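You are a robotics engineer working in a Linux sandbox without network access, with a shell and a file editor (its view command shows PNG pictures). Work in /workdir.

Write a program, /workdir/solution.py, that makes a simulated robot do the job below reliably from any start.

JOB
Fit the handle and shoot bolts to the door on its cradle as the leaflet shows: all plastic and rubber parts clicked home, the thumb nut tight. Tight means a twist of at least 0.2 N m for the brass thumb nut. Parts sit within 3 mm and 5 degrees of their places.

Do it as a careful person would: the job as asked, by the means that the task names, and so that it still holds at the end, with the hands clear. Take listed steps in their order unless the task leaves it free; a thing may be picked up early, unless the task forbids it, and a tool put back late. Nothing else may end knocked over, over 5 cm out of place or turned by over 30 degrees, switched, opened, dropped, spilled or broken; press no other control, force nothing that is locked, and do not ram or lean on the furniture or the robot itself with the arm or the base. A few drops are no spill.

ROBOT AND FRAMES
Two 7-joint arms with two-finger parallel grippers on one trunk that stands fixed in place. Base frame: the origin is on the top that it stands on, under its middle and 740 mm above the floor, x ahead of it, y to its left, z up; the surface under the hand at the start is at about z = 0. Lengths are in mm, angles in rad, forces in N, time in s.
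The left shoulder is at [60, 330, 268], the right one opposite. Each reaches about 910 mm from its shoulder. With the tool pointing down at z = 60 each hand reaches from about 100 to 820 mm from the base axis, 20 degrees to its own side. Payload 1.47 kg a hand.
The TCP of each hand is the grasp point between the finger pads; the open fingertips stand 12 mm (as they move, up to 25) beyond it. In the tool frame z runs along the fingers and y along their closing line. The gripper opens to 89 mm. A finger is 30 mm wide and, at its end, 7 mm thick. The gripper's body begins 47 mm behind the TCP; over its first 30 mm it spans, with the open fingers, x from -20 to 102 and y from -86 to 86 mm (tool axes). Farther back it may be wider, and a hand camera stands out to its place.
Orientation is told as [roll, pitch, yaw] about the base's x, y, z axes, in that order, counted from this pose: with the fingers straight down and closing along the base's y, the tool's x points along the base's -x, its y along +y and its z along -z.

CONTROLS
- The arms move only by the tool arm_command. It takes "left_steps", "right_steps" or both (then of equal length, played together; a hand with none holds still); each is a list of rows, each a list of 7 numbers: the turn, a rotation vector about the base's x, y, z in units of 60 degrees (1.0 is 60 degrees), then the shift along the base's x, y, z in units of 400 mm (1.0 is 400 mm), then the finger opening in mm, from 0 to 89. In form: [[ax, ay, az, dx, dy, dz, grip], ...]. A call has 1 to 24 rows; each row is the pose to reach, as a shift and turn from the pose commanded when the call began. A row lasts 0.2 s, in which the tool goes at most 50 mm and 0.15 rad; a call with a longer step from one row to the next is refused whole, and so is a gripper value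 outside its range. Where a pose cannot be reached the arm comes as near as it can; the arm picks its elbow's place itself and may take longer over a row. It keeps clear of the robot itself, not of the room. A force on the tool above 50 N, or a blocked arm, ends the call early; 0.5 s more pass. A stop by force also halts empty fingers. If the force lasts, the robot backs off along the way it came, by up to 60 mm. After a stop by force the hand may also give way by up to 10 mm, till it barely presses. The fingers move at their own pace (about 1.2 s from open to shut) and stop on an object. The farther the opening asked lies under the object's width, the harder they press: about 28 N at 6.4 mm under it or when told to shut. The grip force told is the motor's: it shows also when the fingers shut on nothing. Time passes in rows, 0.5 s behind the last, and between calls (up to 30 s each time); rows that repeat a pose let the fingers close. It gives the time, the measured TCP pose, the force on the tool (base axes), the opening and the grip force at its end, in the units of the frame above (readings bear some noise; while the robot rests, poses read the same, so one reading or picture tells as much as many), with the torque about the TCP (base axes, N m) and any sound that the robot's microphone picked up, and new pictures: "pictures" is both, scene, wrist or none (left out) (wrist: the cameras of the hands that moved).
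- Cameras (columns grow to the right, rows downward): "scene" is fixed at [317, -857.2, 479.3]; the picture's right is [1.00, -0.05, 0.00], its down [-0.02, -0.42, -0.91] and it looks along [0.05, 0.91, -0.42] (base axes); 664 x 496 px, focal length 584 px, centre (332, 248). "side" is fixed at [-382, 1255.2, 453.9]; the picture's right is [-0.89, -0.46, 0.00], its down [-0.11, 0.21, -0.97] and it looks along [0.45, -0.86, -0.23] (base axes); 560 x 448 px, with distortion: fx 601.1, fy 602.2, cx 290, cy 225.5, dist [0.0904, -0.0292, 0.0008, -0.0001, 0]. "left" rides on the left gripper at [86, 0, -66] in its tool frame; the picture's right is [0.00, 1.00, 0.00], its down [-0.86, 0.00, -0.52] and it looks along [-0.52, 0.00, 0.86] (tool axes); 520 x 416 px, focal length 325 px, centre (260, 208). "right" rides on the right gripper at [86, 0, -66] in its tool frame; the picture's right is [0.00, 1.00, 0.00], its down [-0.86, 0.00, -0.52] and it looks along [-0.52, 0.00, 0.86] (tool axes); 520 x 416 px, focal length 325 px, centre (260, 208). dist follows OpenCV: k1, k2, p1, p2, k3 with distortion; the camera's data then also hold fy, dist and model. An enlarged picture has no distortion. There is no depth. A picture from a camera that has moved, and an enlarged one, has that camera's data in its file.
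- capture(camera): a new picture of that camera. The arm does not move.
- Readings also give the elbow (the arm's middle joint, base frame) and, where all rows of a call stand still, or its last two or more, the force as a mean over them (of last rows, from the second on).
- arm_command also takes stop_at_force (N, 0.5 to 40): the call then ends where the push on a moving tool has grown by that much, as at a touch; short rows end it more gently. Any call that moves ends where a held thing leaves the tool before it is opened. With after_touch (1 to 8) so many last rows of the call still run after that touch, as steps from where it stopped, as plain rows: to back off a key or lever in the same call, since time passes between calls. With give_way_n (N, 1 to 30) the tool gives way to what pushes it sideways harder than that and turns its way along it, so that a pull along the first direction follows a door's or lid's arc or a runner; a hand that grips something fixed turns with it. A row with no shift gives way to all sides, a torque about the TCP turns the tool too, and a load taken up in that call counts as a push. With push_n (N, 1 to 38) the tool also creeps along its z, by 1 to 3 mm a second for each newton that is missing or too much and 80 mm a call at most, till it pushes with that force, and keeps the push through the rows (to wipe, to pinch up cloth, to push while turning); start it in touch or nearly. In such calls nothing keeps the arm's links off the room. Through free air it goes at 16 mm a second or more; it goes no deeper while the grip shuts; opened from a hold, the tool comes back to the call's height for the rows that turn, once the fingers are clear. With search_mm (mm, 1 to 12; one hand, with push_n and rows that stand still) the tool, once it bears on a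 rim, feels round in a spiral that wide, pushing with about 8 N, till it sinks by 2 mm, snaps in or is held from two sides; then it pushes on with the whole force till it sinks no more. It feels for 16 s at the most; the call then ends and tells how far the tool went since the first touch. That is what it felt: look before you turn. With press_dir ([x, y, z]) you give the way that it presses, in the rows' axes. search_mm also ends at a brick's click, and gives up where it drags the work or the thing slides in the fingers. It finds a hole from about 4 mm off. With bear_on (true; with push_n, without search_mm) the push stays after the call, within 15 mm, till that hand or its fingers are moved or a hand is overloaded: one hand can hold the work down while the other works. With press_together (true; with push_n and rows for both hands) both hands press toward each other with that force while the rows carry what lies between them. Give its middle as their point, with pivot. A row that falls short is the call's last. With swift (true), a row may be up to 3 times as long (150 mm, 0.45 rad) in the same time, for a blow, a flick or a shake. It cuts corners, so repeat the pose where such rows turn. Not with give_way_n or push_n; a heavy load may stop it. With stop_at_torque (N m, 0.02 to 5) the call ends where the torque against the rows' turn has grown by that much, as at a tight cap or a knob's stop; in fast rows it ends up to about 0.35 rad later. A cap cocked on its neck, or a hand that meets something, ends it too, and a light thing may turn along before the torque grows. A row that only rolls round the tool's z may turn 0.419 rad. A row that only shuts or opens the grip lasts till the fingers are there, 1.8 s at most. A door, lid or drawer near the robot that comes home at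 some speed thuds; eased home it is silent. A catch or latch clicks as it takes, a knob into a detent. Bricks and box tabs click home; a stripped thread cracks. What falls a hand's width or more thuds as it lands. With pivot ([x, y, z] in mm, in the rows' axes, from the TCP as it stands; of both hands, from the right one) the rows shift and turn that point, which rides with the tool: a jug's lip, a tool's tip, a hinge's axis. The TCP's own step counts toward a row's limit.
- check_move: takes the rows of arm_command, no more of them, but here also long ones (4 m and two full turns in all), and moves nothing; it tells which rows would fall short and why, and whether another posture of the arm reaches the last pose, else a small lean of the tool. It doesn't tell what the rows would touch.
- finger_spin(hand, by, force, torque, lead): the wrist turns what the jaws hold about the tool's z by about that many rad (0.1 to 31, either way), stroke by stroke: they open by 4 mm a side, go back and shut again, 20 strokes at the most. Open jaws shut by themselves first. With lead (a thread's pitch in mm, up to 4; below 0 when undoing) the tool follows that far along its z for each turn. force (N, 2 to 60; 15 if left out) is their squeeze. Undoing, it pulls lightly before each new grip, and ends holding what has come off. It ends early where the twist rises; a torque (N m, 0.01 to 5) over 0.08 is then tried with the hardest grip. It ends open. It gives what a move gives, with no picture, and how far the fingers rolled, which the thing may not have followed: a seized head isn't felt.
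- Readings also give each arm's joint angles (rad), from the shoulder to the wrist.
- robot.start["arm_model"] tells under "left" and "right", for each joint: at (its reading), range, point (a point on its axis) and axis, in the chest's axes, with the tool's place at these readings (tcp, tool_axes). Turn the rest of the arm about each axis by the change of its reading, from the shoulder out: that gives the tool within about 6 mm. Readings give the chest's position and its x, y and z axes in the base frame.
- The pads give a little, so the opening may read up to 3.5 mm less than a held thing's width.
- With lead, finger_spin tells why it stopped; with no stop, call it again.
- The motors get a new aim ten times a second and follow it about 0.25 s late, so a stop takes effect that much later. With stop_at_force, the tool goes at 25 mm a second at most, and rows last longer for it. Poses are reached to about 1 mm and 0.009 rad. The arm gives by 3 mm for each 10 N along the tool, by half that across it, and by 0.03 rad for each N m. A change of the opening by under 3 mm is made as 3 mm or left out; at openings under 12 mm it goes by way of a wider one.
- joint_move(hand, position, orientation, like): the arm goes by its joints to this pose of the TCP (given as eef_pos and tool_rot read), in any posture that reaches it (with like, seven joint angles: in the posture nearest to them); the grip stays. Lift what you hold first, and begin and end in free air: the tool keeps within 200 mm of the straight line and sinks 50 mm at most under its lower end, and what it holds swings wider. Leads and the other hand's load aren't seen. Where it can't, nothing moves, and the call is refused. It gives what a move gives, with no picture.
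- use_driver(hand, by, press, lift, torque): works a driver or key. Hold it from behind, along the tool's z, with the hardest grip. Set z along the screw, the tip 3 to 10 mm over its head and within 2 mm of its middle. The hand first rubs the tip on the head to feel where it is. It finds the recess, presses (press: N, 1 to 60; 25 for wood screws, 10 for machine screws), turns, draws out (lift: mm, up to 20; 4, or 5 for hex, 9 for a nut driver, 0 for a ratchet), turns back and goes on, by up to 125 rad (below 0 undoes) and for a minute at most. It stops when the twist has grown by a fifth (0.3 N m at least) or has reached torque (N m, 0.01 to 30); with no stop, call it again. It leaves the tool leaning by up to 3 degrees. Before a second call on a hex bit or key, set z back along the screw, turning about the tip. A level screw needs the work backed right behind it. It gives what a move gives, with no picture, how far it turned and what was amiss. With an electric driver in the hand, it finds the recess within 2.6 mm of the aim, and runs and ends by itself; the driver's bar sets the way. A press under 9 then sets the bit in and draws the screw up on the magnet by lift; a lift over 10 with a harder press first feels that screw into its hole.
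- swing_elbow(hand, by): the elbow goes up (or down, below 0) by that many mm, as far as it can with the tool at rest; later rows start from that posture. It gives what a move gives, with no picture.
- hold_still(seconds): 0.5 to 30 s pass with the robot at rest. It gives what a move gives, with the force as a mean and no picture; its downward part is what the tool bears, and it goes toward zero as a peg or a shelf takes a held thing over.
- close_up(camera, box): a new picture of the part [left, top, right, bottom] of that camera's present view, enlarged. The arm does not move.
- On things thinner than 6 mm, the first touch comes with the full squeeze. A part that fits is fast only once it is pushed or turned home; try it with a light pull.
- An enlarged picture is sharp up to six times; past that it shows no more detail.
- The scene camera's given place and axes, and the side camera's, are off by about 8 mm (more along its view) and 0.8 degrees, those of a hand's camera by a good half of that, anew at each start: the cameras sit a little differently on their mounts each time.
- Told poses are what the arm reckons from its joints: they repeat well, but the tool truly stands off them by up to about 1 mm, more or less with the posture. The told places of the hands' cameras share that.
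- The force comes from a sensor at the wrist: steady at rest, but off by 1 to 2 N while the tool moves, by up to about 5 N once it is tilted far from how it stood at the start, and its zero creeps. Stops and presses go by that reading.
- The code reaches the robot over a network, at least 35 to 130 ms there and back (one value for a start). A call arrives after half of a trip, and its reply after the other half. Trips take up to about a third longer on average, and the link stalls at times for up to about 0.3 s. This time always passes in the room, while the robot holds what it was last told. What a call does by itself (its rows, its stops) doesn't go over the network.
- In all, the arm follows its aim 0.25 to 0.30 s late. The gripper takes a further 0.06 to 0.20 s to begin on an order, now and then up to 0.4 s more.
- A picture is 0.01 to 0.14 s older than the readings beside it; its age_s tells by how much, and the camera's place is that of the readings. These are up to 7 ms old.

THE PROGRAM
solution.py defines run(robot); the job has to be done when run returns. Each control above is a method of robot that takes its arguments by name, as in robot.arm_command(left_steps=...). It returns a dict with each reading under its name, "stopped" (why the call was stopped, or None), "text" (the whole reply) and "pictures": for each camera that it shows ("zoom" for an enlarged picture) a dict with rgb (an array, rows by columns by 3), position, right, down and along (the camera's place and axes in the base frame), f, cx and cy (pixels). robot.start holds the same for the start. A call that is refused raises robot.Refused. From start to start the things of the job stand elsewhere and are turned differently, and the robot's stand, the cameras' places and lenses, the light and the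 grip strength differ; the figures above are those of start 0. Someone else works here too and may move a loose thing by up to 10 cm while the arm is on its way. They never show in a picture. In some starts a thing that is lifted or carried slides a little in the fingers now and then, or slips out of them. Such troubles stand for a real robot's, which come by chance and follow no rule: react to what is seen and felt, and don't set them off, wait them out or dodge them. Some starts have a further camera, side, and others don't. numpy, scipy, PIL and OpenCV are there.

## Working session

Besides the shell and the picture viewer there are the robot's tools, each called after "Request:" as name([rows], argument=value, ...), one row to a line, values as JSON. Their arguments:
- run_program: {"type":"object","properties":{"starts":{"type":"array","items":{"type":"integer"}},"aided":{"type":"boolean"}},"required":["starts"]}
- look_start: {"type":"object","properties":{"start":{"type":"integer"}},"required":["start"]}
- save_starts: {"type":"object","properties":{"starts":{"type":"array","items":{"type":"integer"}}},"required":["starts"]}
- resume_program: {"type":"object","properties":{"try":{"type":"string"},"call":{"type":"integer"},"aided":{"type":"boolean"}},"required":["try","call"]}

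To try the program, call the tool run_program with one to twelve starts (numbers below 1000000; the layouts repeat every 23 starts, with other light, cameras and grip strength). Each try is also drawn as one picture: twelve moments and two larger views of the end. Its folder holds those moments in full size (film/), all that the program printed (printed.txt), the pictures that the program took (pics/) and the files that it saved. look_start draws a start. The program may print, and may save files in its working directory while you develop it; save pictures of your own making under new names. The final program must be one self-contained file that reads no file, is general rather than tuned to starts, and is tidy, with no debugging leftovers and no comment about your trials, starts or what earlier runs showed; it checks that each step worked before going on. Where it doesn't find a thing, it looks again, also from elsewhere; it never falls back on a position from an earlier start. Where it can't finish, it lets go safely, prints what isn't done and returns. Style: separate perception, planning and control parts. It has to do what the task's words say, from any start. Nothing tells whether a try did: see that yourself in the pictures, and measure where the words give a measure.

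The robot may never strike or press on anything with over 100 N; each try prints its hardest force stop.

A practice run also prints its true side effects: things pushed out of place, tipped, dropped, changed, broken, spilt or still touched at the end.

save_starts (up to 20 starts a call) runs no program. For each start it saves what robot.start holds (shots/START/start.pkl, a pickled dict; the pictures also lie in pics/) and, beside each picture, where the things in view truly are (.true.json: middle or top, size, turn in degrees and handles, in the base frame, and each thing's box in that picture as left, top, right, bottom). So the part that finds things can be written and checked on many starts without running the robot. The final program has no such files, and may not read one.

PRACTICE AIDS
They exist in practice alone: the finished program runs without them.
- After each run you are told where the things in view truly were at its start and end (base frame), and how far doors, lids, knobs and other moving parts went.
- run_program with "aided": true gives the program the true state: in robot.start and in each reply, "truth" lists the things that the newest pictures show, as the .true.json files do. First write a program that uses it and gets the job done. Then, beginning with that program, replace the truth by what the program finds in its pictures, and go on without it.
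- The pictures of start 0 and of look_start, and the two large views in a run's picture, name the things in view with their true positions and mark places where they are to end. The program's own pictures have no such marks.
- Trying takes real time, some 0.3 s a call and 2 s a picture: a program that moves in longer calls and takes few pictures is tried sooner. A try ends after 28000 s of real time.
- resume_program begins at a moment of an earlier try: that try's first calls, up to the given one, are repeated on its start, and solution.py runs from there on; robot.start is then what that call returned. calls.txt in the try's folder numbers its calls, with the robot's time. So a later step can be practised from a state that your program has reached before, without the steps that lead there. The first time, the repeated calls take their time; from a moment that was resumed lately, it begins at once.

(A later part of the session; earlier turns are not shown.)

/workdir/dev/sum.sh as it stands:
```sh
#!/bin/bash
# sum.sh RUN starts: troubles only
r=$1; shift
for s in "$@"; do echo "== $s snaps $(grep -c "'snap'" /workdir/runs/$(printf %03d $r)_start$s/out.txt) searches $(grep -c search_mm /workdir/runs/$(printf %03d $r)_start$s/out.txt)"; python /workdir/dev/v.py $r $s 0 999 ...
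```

Request:
run_program(starts=[43,44,89,90,93,98,101,102,104,105,107,109])

```text
start 43: the program ran to its end; ended at 1328 s after 736 calls; force stops 3, the hardest at 121 N; side effects: none; picture: runs/046_start43/film.png
truly, at the start (base frame, mm): door handle middle [555.0, 456.0, 43.0], turned 71.0 degrees; loft door panel middle [399.0, 107.0, 13.0], turned -90.0 degrees; bolt crank middle [279.0, 448.0, 8.0], turned -89.0 degrees; shoot bolt middle [271.0, 373.0, 19.0], turned -1.0 degrees; shoot bolt middle [270.0, 327.0, 19.0], turned -1.0 degrees; spindle washer middle [360.0, -186.0, 23.0], turned -90.0 degrees; spindle bush middle [187.0, -401.0, 7.0], turned -153.0 degrees; push-on clip middle [18.0, -204.0, 6.0], turned -174.0 degrees; door buffer middle [519.0, -253.0, 8.0], turned -161.0 degrees; push-on clip middle [61.0, -190.0, 6.0], turned -91.0 degrees; door buffer middle [258.0, -341.0, 12.0], turned -109.0 degrees; bolt guide middle [374.0, -111.0, 7.0], turned -110.0 degrees; bolt guide middle [587.0, -194.0, 7.0], turned -36.0 degrees; bolt guide middle [467.0, -212.0, 7.0], turned 77.0 degrees; bolt guide middle [96.0, 98.0, 7.0], turned -28.0 degrees; brass thumb nut middle [110.0, -127.0, 7.0], turned 77.0 degrees
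truly, at the end (base frame, mm): door handle middle [210.0, 43.0, 55.0], turned -90.0 degrees; loft door panel middle [229.0, 75.0, 65.0], turned -90.0 degrees; bolt crank middle [210.0, 75.0, 74.0], turned -90.0 degrees; shoot bolt middle [230.0, -19.0, 72.0], turned -90.0 degrees; shoot bolt middle [191.0, 170.0, 72.0], turned 90.0 degrees; spindle washer middle [210.0, 75.0, 83.0], turned -120.0 degrees; spindle bush middle [210.0, 75.0, 59.0], turned -59.0 degrees; push-on clip middle [230.0, 75.0, 80.0], turned 154.0 degrees; door buffer middle [271.0, -75.0, 69.0], turned -27.0 degrees; push-on clip middle [190.0, 75.0, 80.0], turned -127.0 degrees; door buffer middle [271.0, 225.0, 69.0], turned -95.0 degrees; bolt guide middle [230.0, -65.0, 73.0], turned 90.0 degrees; bolt guide middle [230.0, 5.0, 73.0], turned 90.0 degrees; bolt guide middle [190.0, 215.0, 73.0], turned 89.0 degrees; bolt guide middle [190.0, 145.0, 73.0], turned 90.0 degrees; brass thumb nut middle [210.0, 75.0, 91.0], turned 29.0 degrees

END calls 736 sim 1327.8 real 1537 cpu 149

start 44: the program ran to its end; ended at 1156 s after 697 calls; force stops 0; side effects: none; picture: runs/046_start44/film.png
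truly, at the start (base frame, mm): door handle middle [600.0, 68.0, 43.0], turned 168.0 degrees; loft door panel middle [445.0, -172.0, 13.0], turned -91.0 degrees; bolt crank middle [144.0, 9.0, 8.0], turned -178.0 degrees; shoot bolt middle [325.0, 111.0, 19.0], turned -6.0 degrees; shoot bolt middle [320.0, 65.0, 19.0], turned -6.0 degrees; spindle washer middle [410.0, -436.0, 23.0], turned -90.0 degrees; spindle bush middle [250.0, -636.0, 7.0], turned 139.0 degrees; push-on clip middle [158.0, -411.0, 6.0], turned 127.0 degrees; door buffer middle [150.0, -575.0, 8.0], turned 138.0 degrees; push-on clip middle [480.0, -392.0, 6.0], turned -174.0 degrees; door buffer middle [199.0, -637.0, 8.0], turned 0.0 degrees; bolt guide middle [505.0, -519.0, 7.0], turned -6.0 degrees; bolt guide middle [169.0, -310.0, 7.0], turned -26.0 degrees; bolt guide middle [497.0, -454.0, 7.0], turned 90.0 degrees; bolt guide middle [105.0, -519.0, 7.0], turned -22.0 degrees; brass thumb nut middle [365.0, -644.0, 7.0], turned 154.0 degrees
truly, at the end (base frame, mm): door handle middle [260.0, -206.0, 55.0], turned -90.0 degrees; loft door panel middle [279.0, -175.0, 65.0], turned -90.0 degrees; bolt crank middle [260.0, -175.0, 74.0], turned 90.0 degrees; shoot bolt middle [241.0, -80.0, 72.0], turned 90.0 degrees; shoot bolt middle [280.0, -270.0, 72.0], turned -90.0 degrees; spindle washer middle [260.0, -175.0, 83.0], turned -178.0 degrees; spindle bush middle [260.0, -175.0, 59.0], turned -130.0 degrees; push-on clip middle [280.0, -175.0, 80.0], turned -171.0 degrees; door buffer middle [321.0, -325.0, 69.0], turned 150.0 degrees; push-on clip middle [240.0, -175.0, 80.0], turned -97.0 degrees; door buffer middle [321.0, -25.0, 69.0], turned 180.0 degrees; bolt guide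 middle [280.0, -315.0, 73.0], turned 89.0 degrees; bolt guide middle [240.0, -105.0, 73.0], turned 91.0 degrees; bolt guide middle [280.0, -245.0, 73.0], turned -90.0 degrees; bolt guide middle [240.0, -35.0, 73.0], turned 90.0 degrees; brass thumb nut middle [260.0, -175.0, 91.0], turned 139.0 degrees

END calls 697 sim 1156.2 real 1382 cpu 128

start 89: the program ran to its end; ended at 1239 s after 692 calls; force stops 0; side effects: none; picture: runs/046_start89/film.png
truly, at the start (base frame, mm): door handle middle [555.0, 456.0, 43.0], turned 71.0 degrees; loft door panel middle [399.0, 107.0, 13.0], turned -90.0 degrees; bolt crank middle [279.0, 448.0, 8.0], turned -89.0 degrees; shoot bolt middle [271.0, 373.0, 19.0], turned -1.0 degrees; shoot bolt middle [270.0, 327.0, 19.0], turned -1.0 degrees; spindle washer middle [360.0, -186.0, 23.0], turned -90.0 degrees; spindle bush middle [187.0, -401.0, 7.0], turned -153.0 degrees; push-on clip middle [18.0, -204.0, 6.0], turned -174.0 degrees; door buffer middle [519.0, -253.0, 8.0], turned -161.0 degrees; push-on clip middle [61.0, -190.0, 6.0], turned -91.0 degrees; door buffer middle [258.0, -341.0, 12.0], turned -109.0 degrees; bolt guide middle [374.0, -111.0, 7.0], turned -110.0 degrees; bolt guide middle [587.0, -194.0, 7.0], turned -36.0 degrees; bolt guide middle [467.0, -212.0, 7.0], turned 77.0 degrees; bolt guide middle [96.0, 98.0, 7.0], turned -28.0 degrees; brass thumb nut middle [110.0, -127.0, 7.0], turned 77.0 degrees
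truly, at the end (base frame, mm): door handle middle [210.0, 44.0, 55.0], turned -90.0 degrees; loft door panel middle [229.0, 75.0, 65.0], turned -90.0 degrees; bolt crank middle [210.0, 75.0, 74.0], turned -92.0 degrees; shoot bolt middle [190.0, 170.0, 72.0], turned 90.0 degrees; shoot bolt middle [230.0, -20.0, 72.0], turned -90.0 degrees; spindle washer middle [210.0, 75.0, 83.0], turned -160.0 degrees; spindle bush middle [210.0, 75.0, 60.0], turned -168.0 degrees; push-on clip middle [190.0, 76.0, 80.0], turned 155.0 degrees; door buffer middle [272.0, -74.0, 69.0], turned -50.0 degrees; push-on clip middle [230.0, 75.0, 80.0], turned 70.0 degrees; door buffer middle [270.0, 226.0, 69.0], turned 174.0 degrees; bolt guide middle [230.0, 5.0, 73.0], turned -90.0 degrees; bolt guide middle [231.0, -65.0, 73.0], turned 90.0 degrees; bolt guide middle [190.0, 145.0, 73.0], turned 91.0 degrees; bolt guide middle [189.0, 215.0, 73.0], turned 90.0 degrees; brass thumb nut middle [210.0, 75.0, 91.0], turned 46.0 degrees

END calls 692 sim 1238.9 real 1394 cpu 141

start 90: the program ran to its end; ended at 1213 s after 666 calls; force stops 0; side effects: none; picture: runs/046_start90/film.png
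truly, at the start (base frame, mm): door handle middle [600.0, 68.0, 43.0], turned 168.0 degrees; loft door panel middle [445.0, -172.0, 13.0], turned -91.0 degrees; bolt crank middle [144.0, 9.0, 8.0], turned -178.0 degrees; shoot bolt middle [325.0, 111.0, 19.0], turned -6.0 degrees; shoot bolt middle [320.0, 65.0, 19.0], turned -6.0 degrees; spindle washer middle [410.0, -436.0, 23.0], turned -90.0 degrees; spindle bush middle [250.0, -636.0, 7.0], turned 139.0 degrees; push-on clip middle [158.0, -411.0, 6.0], turned 127.0 degrees; door buffer middle [150.0, -575.0, 8.0], turned 138.0 degrees; push-on clip middle [480.0, -392.0, 6.0], turned -174.0 degrees; door buffer middle [199.0, -637.0, 8.0], turned 0.0 degrees; bolt guide middle [505.0, -519.0, 7.0], turned -6.0 degrees; bolt guide middle [169.0, -310.0, 7.0], turned -26.0 degrees; bolt guide middle [497.0, -454.0, 7.0], turned 90.0 degrees; bolt guide middle [105.0, -519.0, 7.0], turned -22.0 degrees; brass thumb nut middle [365.0, -644.0, 7.0], turned 154.0 degrees
truly, at the end (base frame, mm): door handle middle [260.0, -206.0, 55.0], turned -90.0 degrees; loft door panel middle [279.0, -175.0, 65.0], turned -90.0 degrees; bolt crank middle [260.0, -175.0, 74.0], turned 90.0 degrees; shoot bolt middle [241.0, -80.0, 72.0], turned 90.0 degrees; shoot bolt middle [280.0, -269.0, 72.0], turned -90.0 degrees; spindle washer middle [260.0, -174.0, 83.0], turned -90.0 degrees; spindle bush middle [260.0, -175.0, 60.0], turned 179.0 degrees; push-on clip middle [280.0, -175.0, 80.0], turned -170.0 degrees; door buffer middle [322.0, -25.0, 69.0], turned -174.0 degrees; push-on clip middle [240.0, -174.0, 80.0], turned -111.0 degrees; door buffer middle [321.0, -325.0, 69.0], turned 12.0 degrees; bolt guide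 middle [280.0, -245.0, 73.0], turned -90.0 degrees; bolt guide middle [240.0, -105.0, 73.0], turned 89.0 degrees; bolt guide middle [280.0, -315.0, 73.0], turned -90.0 degrees; bolt guide middle [241.0, -35.0, 73.0], turned -91.0 degrees; brass thumb nut middle [260.0, -175.0, 91.0], turned -58.0 degrees

END calls 666 sim 1213.0 real 1405 cpu 116

start 93: the program ran to its end; ended at 1223 s after 679 calls; force stops 0; side effects: none; picture: runs/046_start93/film.png
truly, at the start (base frame, mm): door handle middle [381.0, 114.0, 43.0], turned 117.0 degrees; loft door panel middle [445.0, -166.0, 13.0], turned -89.0 degrees; bolt crank middle [297.0, 222.0, 8.0], turned -99.0 degrees; shoot bolt middle [187.0, 131.0, 19.0], turned 20.0 degrees; shoot bolt middle [203.0, 88.0, 19.0], turned 20.0 degrees; spindle washer middle [410.0, -436.0, 23.0], turned -90.0 degrees; spindle bush middle [177.0, -627.0, 7.0], turned 162.0 degrees; push-on clip middle [501.0, -421.0, 6.0], turned 119.0 degrees; door buffer middle [103.0, -541.0, 8.0], turned 37.0 degrees; push-on clip middle [469.0, -384.0, 6.0], turned 123.0 degrees; door buffer middle [160.0, -541.0, 8.0], turned -117.0 degrees; bolt guide middle [143.0, -156.0, 7.0], turned 171.0 degrees; bolt guide middle [339.0, -395.0, 7.0], turned 78.0 degrees; bolt guide middle [168.0, -372.0, 7.0], turned -162.0 degrees; bolt guide middle [463.0, -571.0, 7.0], turned -167.0 degrees; brass thumb nut middle [529.0, -507.0, 7.0], turned 156.0 degrees
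truly, at the end (base frame, mm): door handle middle [260.0, -206.0, 55.0], turned -90.0 degrees; loft door panel middle [279.0, -175.0, 65.0], turned -90.0 degrees; bolt crank middle [260.0, -175.0, 74.0], turned 89.0 degrees; shoot bolt middle [280.0, -269.0, 72.0], turned -90.0 degrees; shoot bolt middle [240.0, -79.0, 72.0], turned 90.0 degrees; spindle washer middle [260.0, -175.0, 83.0], turned 30.0 degrees; push-on clip middle [240.0, -174.0, 80.0], turned 165.0 degrees; door buffer middle [321.0, -325.0, 69.0], turned 74.0 degrees; push-on clip middle [280.0, -175.0, 80.0], turned 71.0 degrees; door buffer middle [321.0, -25.0, 69.0], turned 175.0 degrees; bolt guide middle [240.0, -105.0, 73.0], turned 90.0 degrees; bolt guide middle [280.0, -315.0, 73.0], turned 90.0 degrees; bolt guide middle [240.0, -35.0, 73.0], turned -90.0 degrees; bolt guide middle [280.0, -245.0, 73.0], turned -89.0 degrees; brass thumb nut middle [260.0, -175.0, 91.0], turned 137.0 degrees; locker shelf middle [258.0, -880.0, 8.0], turned 0.0 degrees

END calls 679 sim 1222.7 real 1359 cpu 131

start 98: the program ran to its end; ended at 1335 s after 727 calls; force stops 0; side effects: none; picture: runs/046_start98/film.png
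truly, at the start (base frame, mm): door handle middle [486.0, 272.0, 43.0], turned 116.0 degrees; loft door panel middle [449.0, 23.0, 13.0], turned -89.0 degrees; bolt crank middle [124.0, 235.0, 8.0], turned 40.0 degrees; shoot bolt middle [315.0, 317.0, 19.0], turned -4.0 degrees; shoot bolt middle [311.0, 272.0, 19.0], turned -4.0 degrees; spindle washer middle [393.0, -234.0, 23.0], turned -91.0 degrees; spindle bush middle [176.0, 51.0, 7.0], turned -125.0 degrees; push-on clip middle [237.0, 50.0, 18.0], turned -94.0 degrees; door buffer middle [491.0, -195.0, 8.0], turned -67.0 degrees; push-on clip middle [582.0, -336.0, 6.0], turned 1.0 degrees; door buffer middle [117.0, -173.0, 8.0], turned 110.0 degrees; bolt guide middle [364.0, -456.0, 7.0], turned 118.0 degrees; bolt guide middle [514.0, -341.0, 7.0], turned 56.0 degrees; bolt guide middle [175.0, -91.0, 10.0], turned 163.0 degrees; bolt guide middle [224.0, -452.0, 7.0], turned -160.0 degrees; brass thumb nut middle [279.0, -233.0, 21.0], turned 134.0 degrees
truly, at the end (base frame, mm): door handle middle [260.0, -6.0, 55.0], turned -90.0 degrees; loft door panel middle [278.0, 26.0, 65.0], turned -90.0 degrees; bolt crank middle [260.0, 26.0, 74.0], turned 90.0 degrees; shoot bolt middle [240.0, 120.0, 72.0], turned 90.0 degrees; shoot bolt middle [280.0, -69.0, 72.0], turned -90.0 degrees; spindle washer middle [260.0, 26.0, 83.0], turned 0.0 degrees; spindle bush middle [260.0, 26.0, 60.0], turned -144.0 degrees; push-on clip middle [240.0, 26.0, 80.0], turned -92.0 degrees; door buffer middle [320.0, 176.0, 69.0], turned -163.0 degrees; push-on clip middle [280.0, 25.0, 80.0], turned 31.0 degrees; door buffer middle [321.0, -124.0, 69.0], turned -34.0 degrees; bolt guide middle [239.0, 166.0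, 73.0], turned -89.0 degrees; bolt guide middle [280.0, -114.0, 73.0], turned -90.0 degrees; bolt guide middle [280.0, -44.0, 73.0], turned 90.0 degrees; bolt guide middle [240.0, 96.0, 73.0], turned -90.0 degrees; brass thumb nut middle [260.0, 25.0, 91.0], turned 176.0 degrees

END calls 727 sim 1334.8 real 1548 cpu 158

start 101: the program ran to its end; ended at 1187 s after 676 calls; force stops 0; side effects: none; picture: runs/046_start101/film.png
truly, at the start (base frame, mm): door handle middle [448.0, 215.0, 43.0], turned -102.0 degrees; loft door panel middle [451.0, -93.0, 13.0], turned -87.0 degrees; bolt crank middle [109.0, 185.0, 8.0], turned 111.0 degrees; shoot bolt middle [298.0, 219.0, 19.0], turned -7.0 degrees; shoot bolt middle [293.0, 173.0, 19.0], turned -7.0 degrees; spindle washer middle [358.0, -329.0, 23.0], turned -93.0 degrees; spindle bush middle [201.0, -545.0, 7.0], turned -77.0 degrees; push-on clip middle [130.0, -116.0, 6.0], turned 93.0 degrees; door buffer middle [317.0, -525.0, 8.0], turned 67.0 degrees; push-on clip middle [267.0, -390.0, 20.0], turned 84.0 degrees; door buffer middle [383.0, -570.0, 8.0], turned 65.0 degrees; bolt guide middle [542.0, -479.0, 7.0], turned -100.0 degrees; bolt guide middle [597.0, -307.0, 7.0], turned 46.0 degrees; bolt guide middle [151.0, -235.0, 7.0], turned -43.0 degrees; bolt guide middle [510.0, -345.0, 7.0], turned -138.0 degrees; brass thumb nut middle [476.0, -478.0, 7.0], turned -2.0 degrees
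truly, at the end (base frame, mm): door handle middle [260.0, -107.0, 55.0], turned -90.0 degrees; loft door panel middle [279.0, -75.0, 65.0], turned -90.0 degrees; bolt crank middle [261.0, -75.0, 74.0], turned 90.0 degrees; shoot bolt middle [240.0, 20.0, 72.0], turned 90.0 degrees; shoot bolt middle [281.0, -169.0, 72.0], turned -90.0 degrees; spindle washer middle [260.0, -75.0, 83.0], turned -68.0 degrees; spindle bush middle [261.0, -75.0, 59.0], turned -71.0 degrees; push-on clip middle [281.0, -75.0, 80.0], turned -88.0 degrees; door buffer middle [322.0, 75.0, 69.0], turned -175.0 degrees; push-on clip middle [241.0, -75.0, 80.0], turned 133.0 degrees; door buffer middle [322.0, -225.0, 69.0], turned -103.0 degrees; bolt guide middle [281.0, -145.0, 73.0], turned 90.0 degrees; bolt guide middle [241.0, 65.0, 73.0], turned 90.0 degrees; bolt guide middle [281.0, -215.0, 73.0], turned 90.0 degrees; bolt guide middle [241.0, -5.0, 73.0], turned 90.0 degrees; brass thumb nut middle [260.0, -75.0, 91.0], turned 56.0 degrees

END calls 676 sim 1186.9 real 1418 cpu 147

start 102: the program ran to its end; ended at 1231 s after 760 calls; force stops 0; side effects: none; picture: runs/046_start102/film.png
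truly, at the start (base frame, mm): door handle middle [522.0, 44.0, 43.0], turned 85.0 degrees; loft door panel middle [455.0, -333.0, 13.0], turned -89.0 degrees; bolt crank middle [86.0, -60.0, 8.0], turned 0.0 degrees; shoot bolt middle [325.0, -28.0, 19.0], turned 1.0 degrees; shoot bolt middle [326.0, -74.0, 19.0], turned 1.0 degrees; spindle washer middle [410.0, -636.0, 23.0], turned -90.0 degrees; spindle bush middle [303.0, -877.0, 7.0], turned -67.0 degrees; push-on clip middle [171.0, -545.0, 6.0], turned 90.0 degrees; door buffer middle [491.0, -739.0, 8.0], turned 30.0 degrees; push-on clip middle [465.0, -558.0, 6.0], turned 161.0 degrees; door buffer middle [63.0, -727.0, 8.0], turned 142.0 degrees; bolt guide middle [589.0, -651.0, 7.0], turned -156.0 degrees; bolt guide middle [246.0, -587.0, 10.0], turned 82.0 degrees; bolt guide middle [129.0, -811.0, 7.0], turned 143.0 degrees; bolt guide middle [72.0, -490.0, 7.0], turned -134.0 degrees; brass thumb nut middle [92.0, -665.0, 7.0], turned 151.0 degrees
truly, at the end (base frame, mm): door handle middle [260.0, -406.0, 55.0], turned -90.0 degrees; loft door panel middle [279.0, -375.0, 65.0], turned -90.0 degrees; bolt crank middle [261.0, -375.0, 74.0], turned -90.0 degrees; shoot bolt middle [241.0, -281.0, 72.0], turned 90.0 degrees; shoot bolt middle [281.0, -469.0, 72.0], turned -90.0 degrees; spindle washer middle [260.0, -375.0, 83.0], turned 84.0 degrees; spindle bush middle [261.0, -375.0, 59.0], turned -51.0 degrees; push-on clip middle [281.0, -375.0, 80.0], turned -90.0 degrees; door buffer middle [322.0, -225.0, 69.0], turned -169.0 degrees; push-on clip middle [241.0, -375.0, 80.0], turned 101.0 degrees; door buffer middle [322.0, -525.0, 69.0], turned -180.0 degrees; bolt guide middle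 [281.0, -515.0, 73.0], turned -90.0 degrees; bolt guide middle [281.0, -445.0, 73.0], turned 90.0 degrees; bolt guide middle [241.0, -235.0, 73.0], turned -91.0 degrees; bolt guide middle [241.0, -305.0, 73.0], turned -89.0 degrees; brass thumb nut middle [260.0, -375.0, 91.0], turned -168.0 degrees

END calls 760 sim 1230.8 real 1454 cpu 134

start 104: the program ran to its end; ended at 561 s after 346 calls; force stops 0; side effects: none; picture: runs/046_start104/film.png
truly, at the start (base frame, mm): door handle middle [502.0, 519.0, 43.0], turned 61.0 degrees; loft door panel middle [454.0, 125.0, 13.0], turned -90.0 degrees; bolt crank middle [507.0, 388.0, 8.0], turned 58.0 degrees; shoot bolt middle [329.0, 464.0, 19.0], turned -2.0 degrees; shoot bolt middle [327.0, 418.0, 19.0], turned -2.0 degrees; spindle washer middle [410.0, -136.0, 23.0], turned -90.0 degrees; spindle bush middle [484.0, -200.0, 7.0], turned -140.0 degrees; push-on clip middle [320.0, -298.0, 6.0], turned 130.0 degrees; door buffer middle [494.0, -119.0, 8.0], turned 77.0 degrees; push-on clip middle [336.0, 74.0, 18.0], turned 72.0 degrees; door buffer middle [121.0, -20.0, 8.0], turned 64.0 degrees; bolt guide middle [114.0, 64.0, 7.0], turned 22.0 degrees; bolt guide middle [127.0, -89.0, 7.0], turned -64.0 degrees; bolt guide middle [121.0, -224.0, 7.0], turned -116.0 degrees; bolt guide middle [154.0, 114.0, 7.0], turned -81.0 degrees; brass thumb nut middle [343.0, -205.0, 21.0], turned 76.0 degrees
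truly, at the end (base frame, mm): door handle middle [460.0, 180.0, 12.0], turned -79.0 degrees; loft door panel middle [454.0, 125.0, 13.0], turned -90.0 degrees; bolt crank middle [507.0, 388.0, 8.0], turned 58.0 degrees; shoot bolt middle [329.0, 464.0, 19.0], turned -2.0 degrees; shoot bolt middle [327.0, 418.0, 19.0], turned -2.0 degrees; spindle washer middle [410.0, -136.0, 23.0], turned -90.0 degrees; spindle bush middle [484.0, -200.0, 7.0], turned -140.0 degrees; push-on clip middle [320.0, -298.0, 6.0], turned 130.0 degrees; door buffer middle [494.0, -119.0, 8.0], turned 77.0 degrees; push-on clip middle [582.0, -173.0, 7.0], turned -16.0 degrees; door buffer middle [121.0, -20.0, 8.0], turned 64.0 degrees; bolt guide middle [114.0, 64.0, 7.0], turned 22.0 degrees; bolt guide middle [127.0, -89.0, 7.0], turned -64.0 degrees; bolt guide middle [121.0, -224.0, 7.0], turned -116.0 degrees; bolt guide middle [154.0, 114.0, 7.0], turned -81.0 degrees; brass thumb nut middle [343.0, -205.0, 21.0], turned 76.0 degrees

END calls 346 sim 561.2 real 893 cpu 228

start 105: the program ran to its end; ended at 1273 s after 736 calls; force stops 0; side effects: none; picture: runs/046_start105/film.png
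truly, at the start (base frame, mm): door handle middle [468.0, 129.0, 43.0], turned 117.0 degrees; loft door panel middle [447.0, -173.0, 13.0], turned -87.0 degrees; bolt crank middle [96.0, -146.0, 8.0], turned 153.0 degrees; shoot bolt middle [298.0, 176.0, 19.0], turned -6.0 degrees; shoot bolt middle [294.0, 130.0, 19.0], turned -6.0 degrees; spindle washer middle [410.0, -436.0, 23.0], turned -90.0 degrees; spindle bush middle [475.0, -389.0, 7.0], turned 74.0 degrees; push-on clip middle [156.0, -236.0, 7.0], turned -120.0 degrees; door buffer middle [118.0, -586.0, 8.0], turned -11.0 degrees; push-on clip middle [260.0, -605.0, 6.0], turned -93.0 degrees; door buffer middle [525.0, -462.0, 8.0], turned 164.0 degrees; bolt guide middle [63.0, -504.0, 7.0], turned 86.0 degrees; bolt guide middle [319.0, -639.0, 7.0], turned -136.0 degrees; bolt guide middle [551.0, -548.0, 7.0], turned 29.0 degrees; bolt guide middle [597.0, -409.0, 7.0], turned 97.0 degrees; brass thumb nut middle [259.0, -478.0, 21.0], turned -86.0 degrees
truly, at the end (base frame, mm): door handle middle [260.0, -206.0, 55.0], turned -90.0 degrees; loft door panel middle [279.0, -175.0, 65.0], turned -90.0 degrees; bolt crank middle [260.0, -175.0, 74.0], turned 91.0 degrees; shoot bolt middle [241.0, -81.0, 72.0], turned 90.0 degrees; shoot bolt middle [280.0, -268.0, 72.0], turned -90.0 degrees; spindle washer middle [260.0, -175.0, 83.0], turned -96.0 degrees; spindle bush middle [260.0, -175.0, 59.0], turned 76.0 degrees; push-on clip middle [280.0, -174.0, 80.0], turned -178.0 degrees; door buffer middle [321.0, -325.0, 69.0], turned 138.0 degrees; push-on clip middle [240.0, -175.0, 80.0], turned 90.0 degrees; door buffer middle [321.0, -25.0, 69.0], turned -15.0 degrees; bolt guide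 middle [240.0, -105.0, 73.0], turned 91.0 degrees; bolt guide middle [240.0, -35.0, 73.0], turned 91.0 degrees; bolt guide middle [280.0, -315.0, 73.0], turned -90.0 degrees; bolt guide middle [280.0, -245.0, 73.0], turned 90.0 degrees; brass thumb nut middle [260.0, -175.0, 91.0], turned -75.0 degrees

END calls 736 sim 1272.5 real 1467 cpu 146

start 107: the program ran to its end; ended at 1349 s after 747 calls; force stops 0; side effects: none; picture: runs/046_start107/film.png
truly, at the start (base frame, mm): door handle middle [256.0, 488.0, 43.0], turned 16.0 degrees; loft door panel middle [449.0, 114.0, 13.0], turned -91.0 degrees; bolt crank middle [482.0, 565.0, 8.0], turned -2.0 degrees; shoot bolt middle [349.0, 415.0, 19.0], turned -3.0 degrees; shoot bolt middle [347.0, 369.0, 19.0], turned -3.0 degrees; spindle washer middle [410.0, -136.0, 23.0], turned -90.0 degrees; spindle bush middle [168.0, -58.0, 7.0], turned -64.0 degrees; push-on clip middle [603.0, -115.0, 6.0], turned -105.0 degrees; door buffer middle [159.0, 118.0, 8.0], turned -1.0 degrees; push-on clip middle [239.0, -26.0, 18.0], turned -37.0 degrees; door buffer middle [507.0, -328.0, 8.0], turned 40.0 degrees; bolt guide middle [104.0, 67.0, 7.0], turned -99.0 degrees; bolt guide middle [164.0, 64.0, 7.0], turned -154.0 degrees; bolt guide middle [85.0, -2.0, 7.0], turned -153.0 degrees; bolt guide middle [114.0, -225.0, 7.0], turned -144.0 degrees; brass thumb nut middle [350.0, -315.0, 7.0], turned 42.0 degrees
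truly, at the end (base frame, mm): door handle middle [260.0, 94.0, 55.0], turned -90.0 degrees; loft door panel middle [279.0, 126.0, 65.0], turned -90.0 degrees; bolt crank middle [260.0, 126.0, 74.0], turned -90.0 degrees; shoot bolt middle [241.0, 221.0, 72.0], turned 90.0 degrees; shoot bolt middle [280.0, 31.0, 72.0], turned -90.0 degrees; spindle washer middle [260.0, 125.0, 83.0], turned -16.0 degrees; spindle bush middle [260.0, 126.0, 59.0], turned -167.0 degrees; push-on clip middle [280.0, 125.0, 80.0], turned -29.0 degrees; door buffer middle [321.0, 276.0, 69.0], turned -162.0 degrees; push-on clip middle [240.0, 126.0, 80.0], turned 59.0 degrees; door buffer middle [321.0, -24.0, 69.0], turned -5.0 degrees; bolt guide middle [240.0, 196.0, 73.0], turned 90.0 degrees; bolt guide middle [280.0, 56.0, 73.0], turned -90.0 degrees; bolt guide middle [280.0, -14.0, 73.0], turned -90.0 degrees; bolt guide middle [240.0, 266.0, 73.0], turned -90.0 degrees; brass thumb nut middle [260.0, 125.0, 91.0], turned 150.0 degrees

END calls 747 sim 1348.6 real 1554 cpu 159

start 109: the program ran to its end; ended at 1151 s after 631 calls; force stops 0; side effects: none; picture: runs/046_start109/film.png
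truly, at the start (base frame, mm): door handle middle [490.0, 415.0, 43.0], turned -70.0 degrees; loft door panel middle [459.0, 128.0, 13.0], turned -90.0 degrees; bolt crank middle [313.0, 501.0, 8.0], turned 6.0 degrees; shoot bolt middle [267.0, 427.0, 19.0], turned -1.0 degrees; shoot bolt middle [267.0, 381.0, 19.0], turned -1.0 degrees; spindle washer middle [410.0, -136.0, 23.0], turned -90.0 degrees; spindle bush middle [340.0, -92.0, 7.0], turned -18.0 degrees; push-on clip middle [293.0, -101.0, 6.0], turned -127.0 degrees; door buffer middle [487.0, -154.0, 8.0], turned 73.0 degrees; push-on clip middle [505.0, -81.0, 6.0], turned 10.0 degrees; door buffer middle [152.0, -34.0, 8.0], turned -35.0 degrees; bolt guide middle [316.0, -298.0, 7.0], turned -57.0 degrees; bolt guide middle [480.0, -280.0, 7.0], turned 134.0 degrees; bolt guide middle [32.0, -126.0, 7.0], turned 16.0 degrees; bolt guide middle [121.0, -215.0, 7.0], turned -88.0 degrees; brass thumb nut middle [320.0, 18.0, 19.0], turned -147.0 degrees
truly, at the end (base frame, mm): door handle middle [260.0, 94.0, 55.0], turned -91.0 degrees; loft door panel middle [279.0, 125.0, 65.0], turned -90.0 degrees; bolt crank middle [261.0, 125.0, 74.0], turned -91.0 degrees; shoot bolt middle [241.0, 219.0, 72.0], turned 90.0 degrees; shoot bolt middle [280.0, 30.0, 72.0], turned -90.0 degrees; spindle washer middle [260.0, 125.0, 83.0], turned -2.0 degrees; spindle bush middle [261.0, 125.0, 60.0], turned 59.0 degrees; push-on clip middle [241.0, 125.0, 80.0], turned -54.0 degrees; door buffer middle [322.0, -25.0, 69.0], turned 57.0 degrees; push-on clip middle [281.0, 125.0, 80.0], turned 26.0 degrees; door buffer middle [322.0, 275.0, 69.0], turned -118.0 degrees; bolt guide middle [281.0, 55.0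, 73.0], turned 90.0 degrees; bolt guide middle [241.0, 195.0, 73.0], turned 89.0 degrees; bolt guide middle [241.0, 265.0, 73.0], turned -89.0 degrees; bolt guide middle [281.0, -15.0, 73.0], turned 90.0 degrees; brass thumb nut middle [260.0, 125.0, 91.0], turned -107.0 degrees

END calls 631 sim 1151.4 real 1298 cpu 123
```

```bash
cd /workdir; bash dev/sum.sh 46 43 104
```

```text
== 43 snaps 9 searches 3
536   < inspect False 2.8s
#459 t739.5 joint  l 609.9,130.7,310.5 0.084,0.18,-2.91 F1.3,-1.4,-0.9 g0.0/22 stopped (left hand): the force on the tool passed its limit at 121 N (t
740 the left arm was stopped: stopped (left hand): the force on the tool passed its limit at 121 N (the readings are from after the stop); the command
#461 t742.5 joint  l 615.5,174.8,313.4 0.087,0.201,-2.745 F0.9,0.0,-0.5 g0.0/22 stopped (left hand): the force on the tool passed its limit at 56 N (t
743 the left arm was stopped: stopped (left hand): the force on the tool passed its limit at 56 N (the readings are from after the stop); the commande
#463 t744.7 joint  l 620.7,215.5,315.3 0.091,0.199,-2.603 F0.9,-0.9,-0.1 g0.0/22 stopped (left hand): the force on the tool passed its limit at 63 N (
1104 the thumb nut resists 0.30 N m, -0.1 mm above its seat
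1131 the fingers don't hold the buffer as they should
== 104 snaps 0 searches 0
123 the left arm was stopped: stopped (left hand): the held thing left the tool; the commanded pose is now the measured one
128   < inspect False 4.0s
175 the left arm was stopped: stopped (left hand): the held thing left the tool; the commanded pose is now the measured one
180   < inspect False 16.7s
499   < inspect False 13.0s
529   < inspect False 10.1s
552 no handle was found
561 NOT DONE: put the handle into its nest; lay the door on the cradle; click the bush home; put the crank on the spindle; put the shoot bolts on thei
```

```bash
cd /workdir && bash dev/sum.sh 46 44 89 90 93 98 101 102 105 107 109
```

```text
== 44 snaps 9 searches 2
105   < inspect False 2.2s
      2 112   < inspect False 2.0s
124 == make_room bush@[338.1 -28.8 -3.9 y-88.0 t115.0] ()
133   < inspect False 4.7s
154   < inspect False 2.4s
220   < inspect False 2.1s
839   < lower False 0.0s
1048 the thumb nut resists 0.31 N m, 0.1 mm above its seat
== 89 snaps 9 searches 3
#240 t402.5 arm_c {'push_n': 25, 'give_way_n': 2} r 188.5,78.1,109.2 0.007,-0.01,0.787 F-0.1,-1.4,23.2 g0.0/22  {'heard': 'snap, pop'}
703 the right arm was stopped: stopped (right hand): the held thing left the tool; the commanded pose is now the measured one
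707   < inspect False 5.0s
1011 the thumb nut resists 0.25 N m, -0.0 mm above its seat
== 90 snaps 9 searches 4
272 the fingers did not shut on the bush as they should
277   < inspect False 3.8s
1038 the thumb nut resists 0.26 N m, -0.5 mm above its seat
== 93 snaps 9 searches 0
173 == make_room guide@[338.1 -398.3 7.0 y-12.2 t90.0] ()
178 == make_room guide@[338.2 -398.5 7.0 y-11.9 t90.0] ()
178   < shove (right [309.6 -398.8 34.1 y90.0 t154.8] [90.0, 0.0, 0.0] False) 1.8s
294 the right hand did not get there: stopped in row 1 (right hand): the held thing left the tool; the commanded pose is now the measured one
1089 the thumb nut resists 0.29 N m, -0.2 mm above its seat
== 98 snaps 9 searches 7
251 the door caught on the spindle
1159 the thumb nut resists 0.26 N m, -0.6 mm above its seat
== 101 snaps 9 searches 3
177 == make_room guide@[147.2 -233.7 7.0 y-133.0 t89.7] ()
180 == make_room guide@[147.3 -233.7 7.0 y-133.0 t89.5] ()
180   < shove (right [176.8 -241.5 34.2 y-21.2 t148.2] [-34.6, 20.0, 0.0] False) 3.0s
266 the right arm was stopped: stopped (right hand): the held thing left the tool; the commanded pose is now the measured one
270   < inspect False 3.5s
1053 the thumb nut resists 0.28 N m, 0.4 mm above its seat
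== 102 snaps 9 searches 3
171 == make_room guide@[246.1 -587.6 12.8 y-7.9 t179.9] ()
176 == make_room guide@[245.8 -587.3 12.8 y-7.9 t180.0] ()
176   < shove (right [282.0 -595.7 30.1 y-90.0 t154.8] [-90.0, 0.0, 0.0] False) 2.0s
288 the crank is not where it was seen
292   < inspect False 3.2s
449 the fingers met something on their way to the clip
      3 793   < lower False 0.0s
836 the washer did not go into its place
1058 the thumb nut resists 0.30 N m, 0.8 mm above its seat
      2 1160   < lower False 0.0s
== 105 snaps 9 searches 2
235 the door caught on the spindle
471 the right hand did not get there: row 3 (row 3: joint 2, 4 at its end (1 is at the shoulder); short by 9.0 mm and 0.0 rad)
481 the right hand did not get there: row 3 (row 3: the arm would meet the robot's body; short by 42.0 mm and 0.0 rad)
1102 the thumb nut resists 0.29 N m, -0.3 mm above its seat
      2 1141   < lower False 0.0s
== 107 snaps 9 searches 3
#510 t848.5 arm_c  l 191.1,-23.9,181.4 0.847,-0.154,0.366 F-0.5,-0.7,1.3 g0.0/22 STOP 8 (left hand): the held thing left the tool {'heard': 'thud'}
853 the left arm was stopped: stopped in row 8 (left hand): the held thing left the tool; the commanded pose is now the measured one
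859   < inspect False 5.8s
      2 876 the left hand did not get there: row 1 (row 1: the arm would meet the robot's body; short by 37.0 mm and 0.0 rad)
975   < lower False 0.0s
1174 the thumb nut resists 0.27 N m, -0.2 mm above its seat
== 109 snaps 9 searches 0
417 the fingers did not shut on the clip as they should
422   < inspect False 3.0s
1001 the thumb nut resists 0.32 N m, 0.3 mm above its seat
```

```bash
cd /workdir && ls && wc -l src/*.py && python dev/v.py 46 43 715 760 2 | cut -c1-260 | head -80
```

```text
dev
pics
runs
shots
solution.py
src
start0
   267 src/10_geometry.py
   314 src/20_shapes.py
   227 src/30_fit.py
   384 src/35_bench.py
    83 src/40_kinematics.py
   477 src/45_planner.py
   198 src/60_control.py
   818 src/70_job.py
  2768 total
#443 t716.0 arm_c {saf: 3} l 191.0,215.6,107.0 -0.002,-0.175,-3.138 F0.9,-0.6,-0.7 g14.4/28 STOP 4 (left hand): F
#444 t717.4 arm_c {'push_n': 6, 'give_way_n': 1.5} l 191.3,215.4,102.7 -0.004,-0.173,-3.14 F0.2,0.5,7.3 g14.4/28
#445 t718.5 arm_c  l 191.5,215.4,102.8 -0.003,-0.178,-3.14 F-1.4,-0.1,1.2 g14.4/28
#446 t719.5 arm_c  l 192.3,215.2,102.6 0.0,-0.169,-3.14 F0.8,-0.5,-0.8 g23.3/0
#447 t720.6 arm_c  l 191.3,215.0,156.9 0.0,-0.173,-3.138 F0.5,-0.7,-0.6 g23.3/0
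  > fit Fit([188.5 215.9 71.9 y178.6 t0.3] s0.71 n150) f162 share (0.98) misfit 1.2
  > fit Fit([223.7 76.2 51.9 y0.3 t0.0] s0.80 n71) f163
  seat shift [-1.55  1.86  0.  ]
721 == press guide@[188.5 215.9 71.9 y178.6 t0.3] B[188.0 215.9 70.2 y0.3 t0.0]
721   < touch (left [180.7 220.1 109.4 y-30.0 t172.0]) 0.0s
#449 t722.3 joint  l 180.4,220.2,164.8 -0.002,-0.134,2.62 F0.9,-1.2,-0.4 g23.3/0
#450 t723.6 arm_c  l 180.3,220.2,164.6 -0.002,-0.136,2.62 F1.2,-1.5,-0.6 g0.0/22
#451 t726.4 arm_c {saf: 5} l 180.9,220.1,114.7 -0.001,-0.147,2.62 F0.8,-1.2,-0.6 g0.0/22
#452 t728.3 arm_c {'push_n': 13, 'give_way_n': 2} l 182.0,219.3,109.9 0.002,-0.127,2.62 F0.5,-0.4,13.4 g0.0/22
#453 t730.1 arm_c {'push_n': 25, 'give_way_n': 2} l 181.0,219.8,108.5 0.0,-0.119,2.62 F0.7,2.5,24.8 g0.0/22  {'heard': 'snap'}
#454 t731.2 arm_c  l 181.7,219.6,109.3 0.001,-0.138,2.62 F-0.4,0.1,2.8 g0.0/22
#455 t732.2 arm_c  l 181.6,219.8,163.9 0.003,-0.136,2.62 F0.6,-1.5,-0.9 g0.0/22
732 == inspect guide@[447.4 -143.0 7.0 y161.0 t90.0]
#456 t735.0 joint  l 442.1,-140.8,124.5 -0.002,0.25,2.358 F1.0,0.2,-0.5 g0.0/22
  > pose_from_one Fit([445.8 -142.6 7.0 y161.8 t89.9] s0.71 n248) f164 share (0.97) misfit 1.8
  < journey (10.64 Grip(r [439.5 -161.7 28.9 y71.7 t125.1] w38/54 room3.0 hold[0.0, 7.6, -0.2]) Grip(r [230.4 26.1 92.9 y90.3 t145.0] w38/47 room2.3 hold[-0.0, 7.6, -0.2] -> [230.5 4.3 72.7 y0.3 t0.0])) 0.9s
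#458 t737.9 arm_c  l 442.0,-140.9,293.9 0.0,0.248,2.358 F1.0,0.0,-0.9 g0.0/21
#459 t739.5 joint  l 609.9,130.7,310.5 0.084,0.18,-2.91 F1.3,-1.4,-0.9 g0.0/22 stopped (left hand): the force on the tool passed its limit at 121 N (the readings are from after the stop)
740 == recover right
#460 t740.3 arm_c  r 171.8,-823.7,358.8 0.0,-0.003,2.36 F-0.4,0.3,-0.1 g47.4/0 
740 the left arm was stopped: stopped (left hand): the force on the tool passed its limit at 121 N (the readings are from after the stop); the commanded pose is now the measured one
  < journey (15.64 Grip(r [439.5 -161.7 28.9 y71.7 t125.1] w38/54 room3.0 hold[0.0, 7.6, -0.2]) Grip(r [230.4 26.1 92.9 y90.3 t145.0] w38/47 room2.3 hold[-0.0, 7.6, -0.2] -> [230.5 4.3 72.7 y0.3 t0.0])) 0.9s
#461 t742.5 joint  l 615.5,174.8,313.4 0.087,0.201,-2.745 F0.9,0.0,-0.5 g0.0/22 stopped (left hand): the force on the tool passed its limit at 56 N (the readings are from after the stop)
742 == recover right
#462 t743.4 arm_c  r 172.5,-823.3,388.5 0.0,-0.003,2.36 F-0.4,0.0,0.1 g47.4/0 
743 the left arm was stopped: stopped (left hand): the force on the tool passed its limit at 56 N (the readings are from after the stop); the commanded pose is now the measured one
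743 == inspect guide@[583.4 -192.9 7.0 y-125.6 t89.9]
#463 t744.7 joint  l 620.7,215.5,315.3 0.091,0.199,-2.603 F0.9,-0.9,-0.1 g0.0/22 stopped (left hand): the force on the tool passed its limit at 63 N (the readings are from after the stop)
#464 t747.5 joint  l 513.8,624.6,321.1 0.094,0.054,-1.168 F1.2,-1.4,-0.3 g0.0/21 
#465 t749.2 joint  l 170.0,824.6,330.4 0.002,-0.002,0.267 F1.2,-0.9,-0.5 g0.0/22 
#466 t751.6 joint  r 529.0,-599.5,250.8 -0.162,0.335,-2.765 F-0.6,-0.1,0.2 g47.4/0 
#467 t754.0 joint  r 574.6,-234.2,117.4 0.0,0.55,-1.833 F-0.6,-0.2,0.5 g47.4/0 
  > pose_from_one Fit([585.6 -191.8 7.0 y-125.5 t90.1] s0.77 n230) f165 share (1.00) misfit 2.5
  < journey (11.66 Grip(r [579.3 -205.7 28.7 y-125.5 t179.9] w20/36 room3.0 hold[15.0, 4.0, 2.9]) Grip(r [415.0 -40.0 29.7 y-0.0 t180.0] w20/29 room4.0 hold[15.0, 4.0, 2.9] -> [400.0 -42.9 8.0 y-0.0 t90.0])) 6.1s
```

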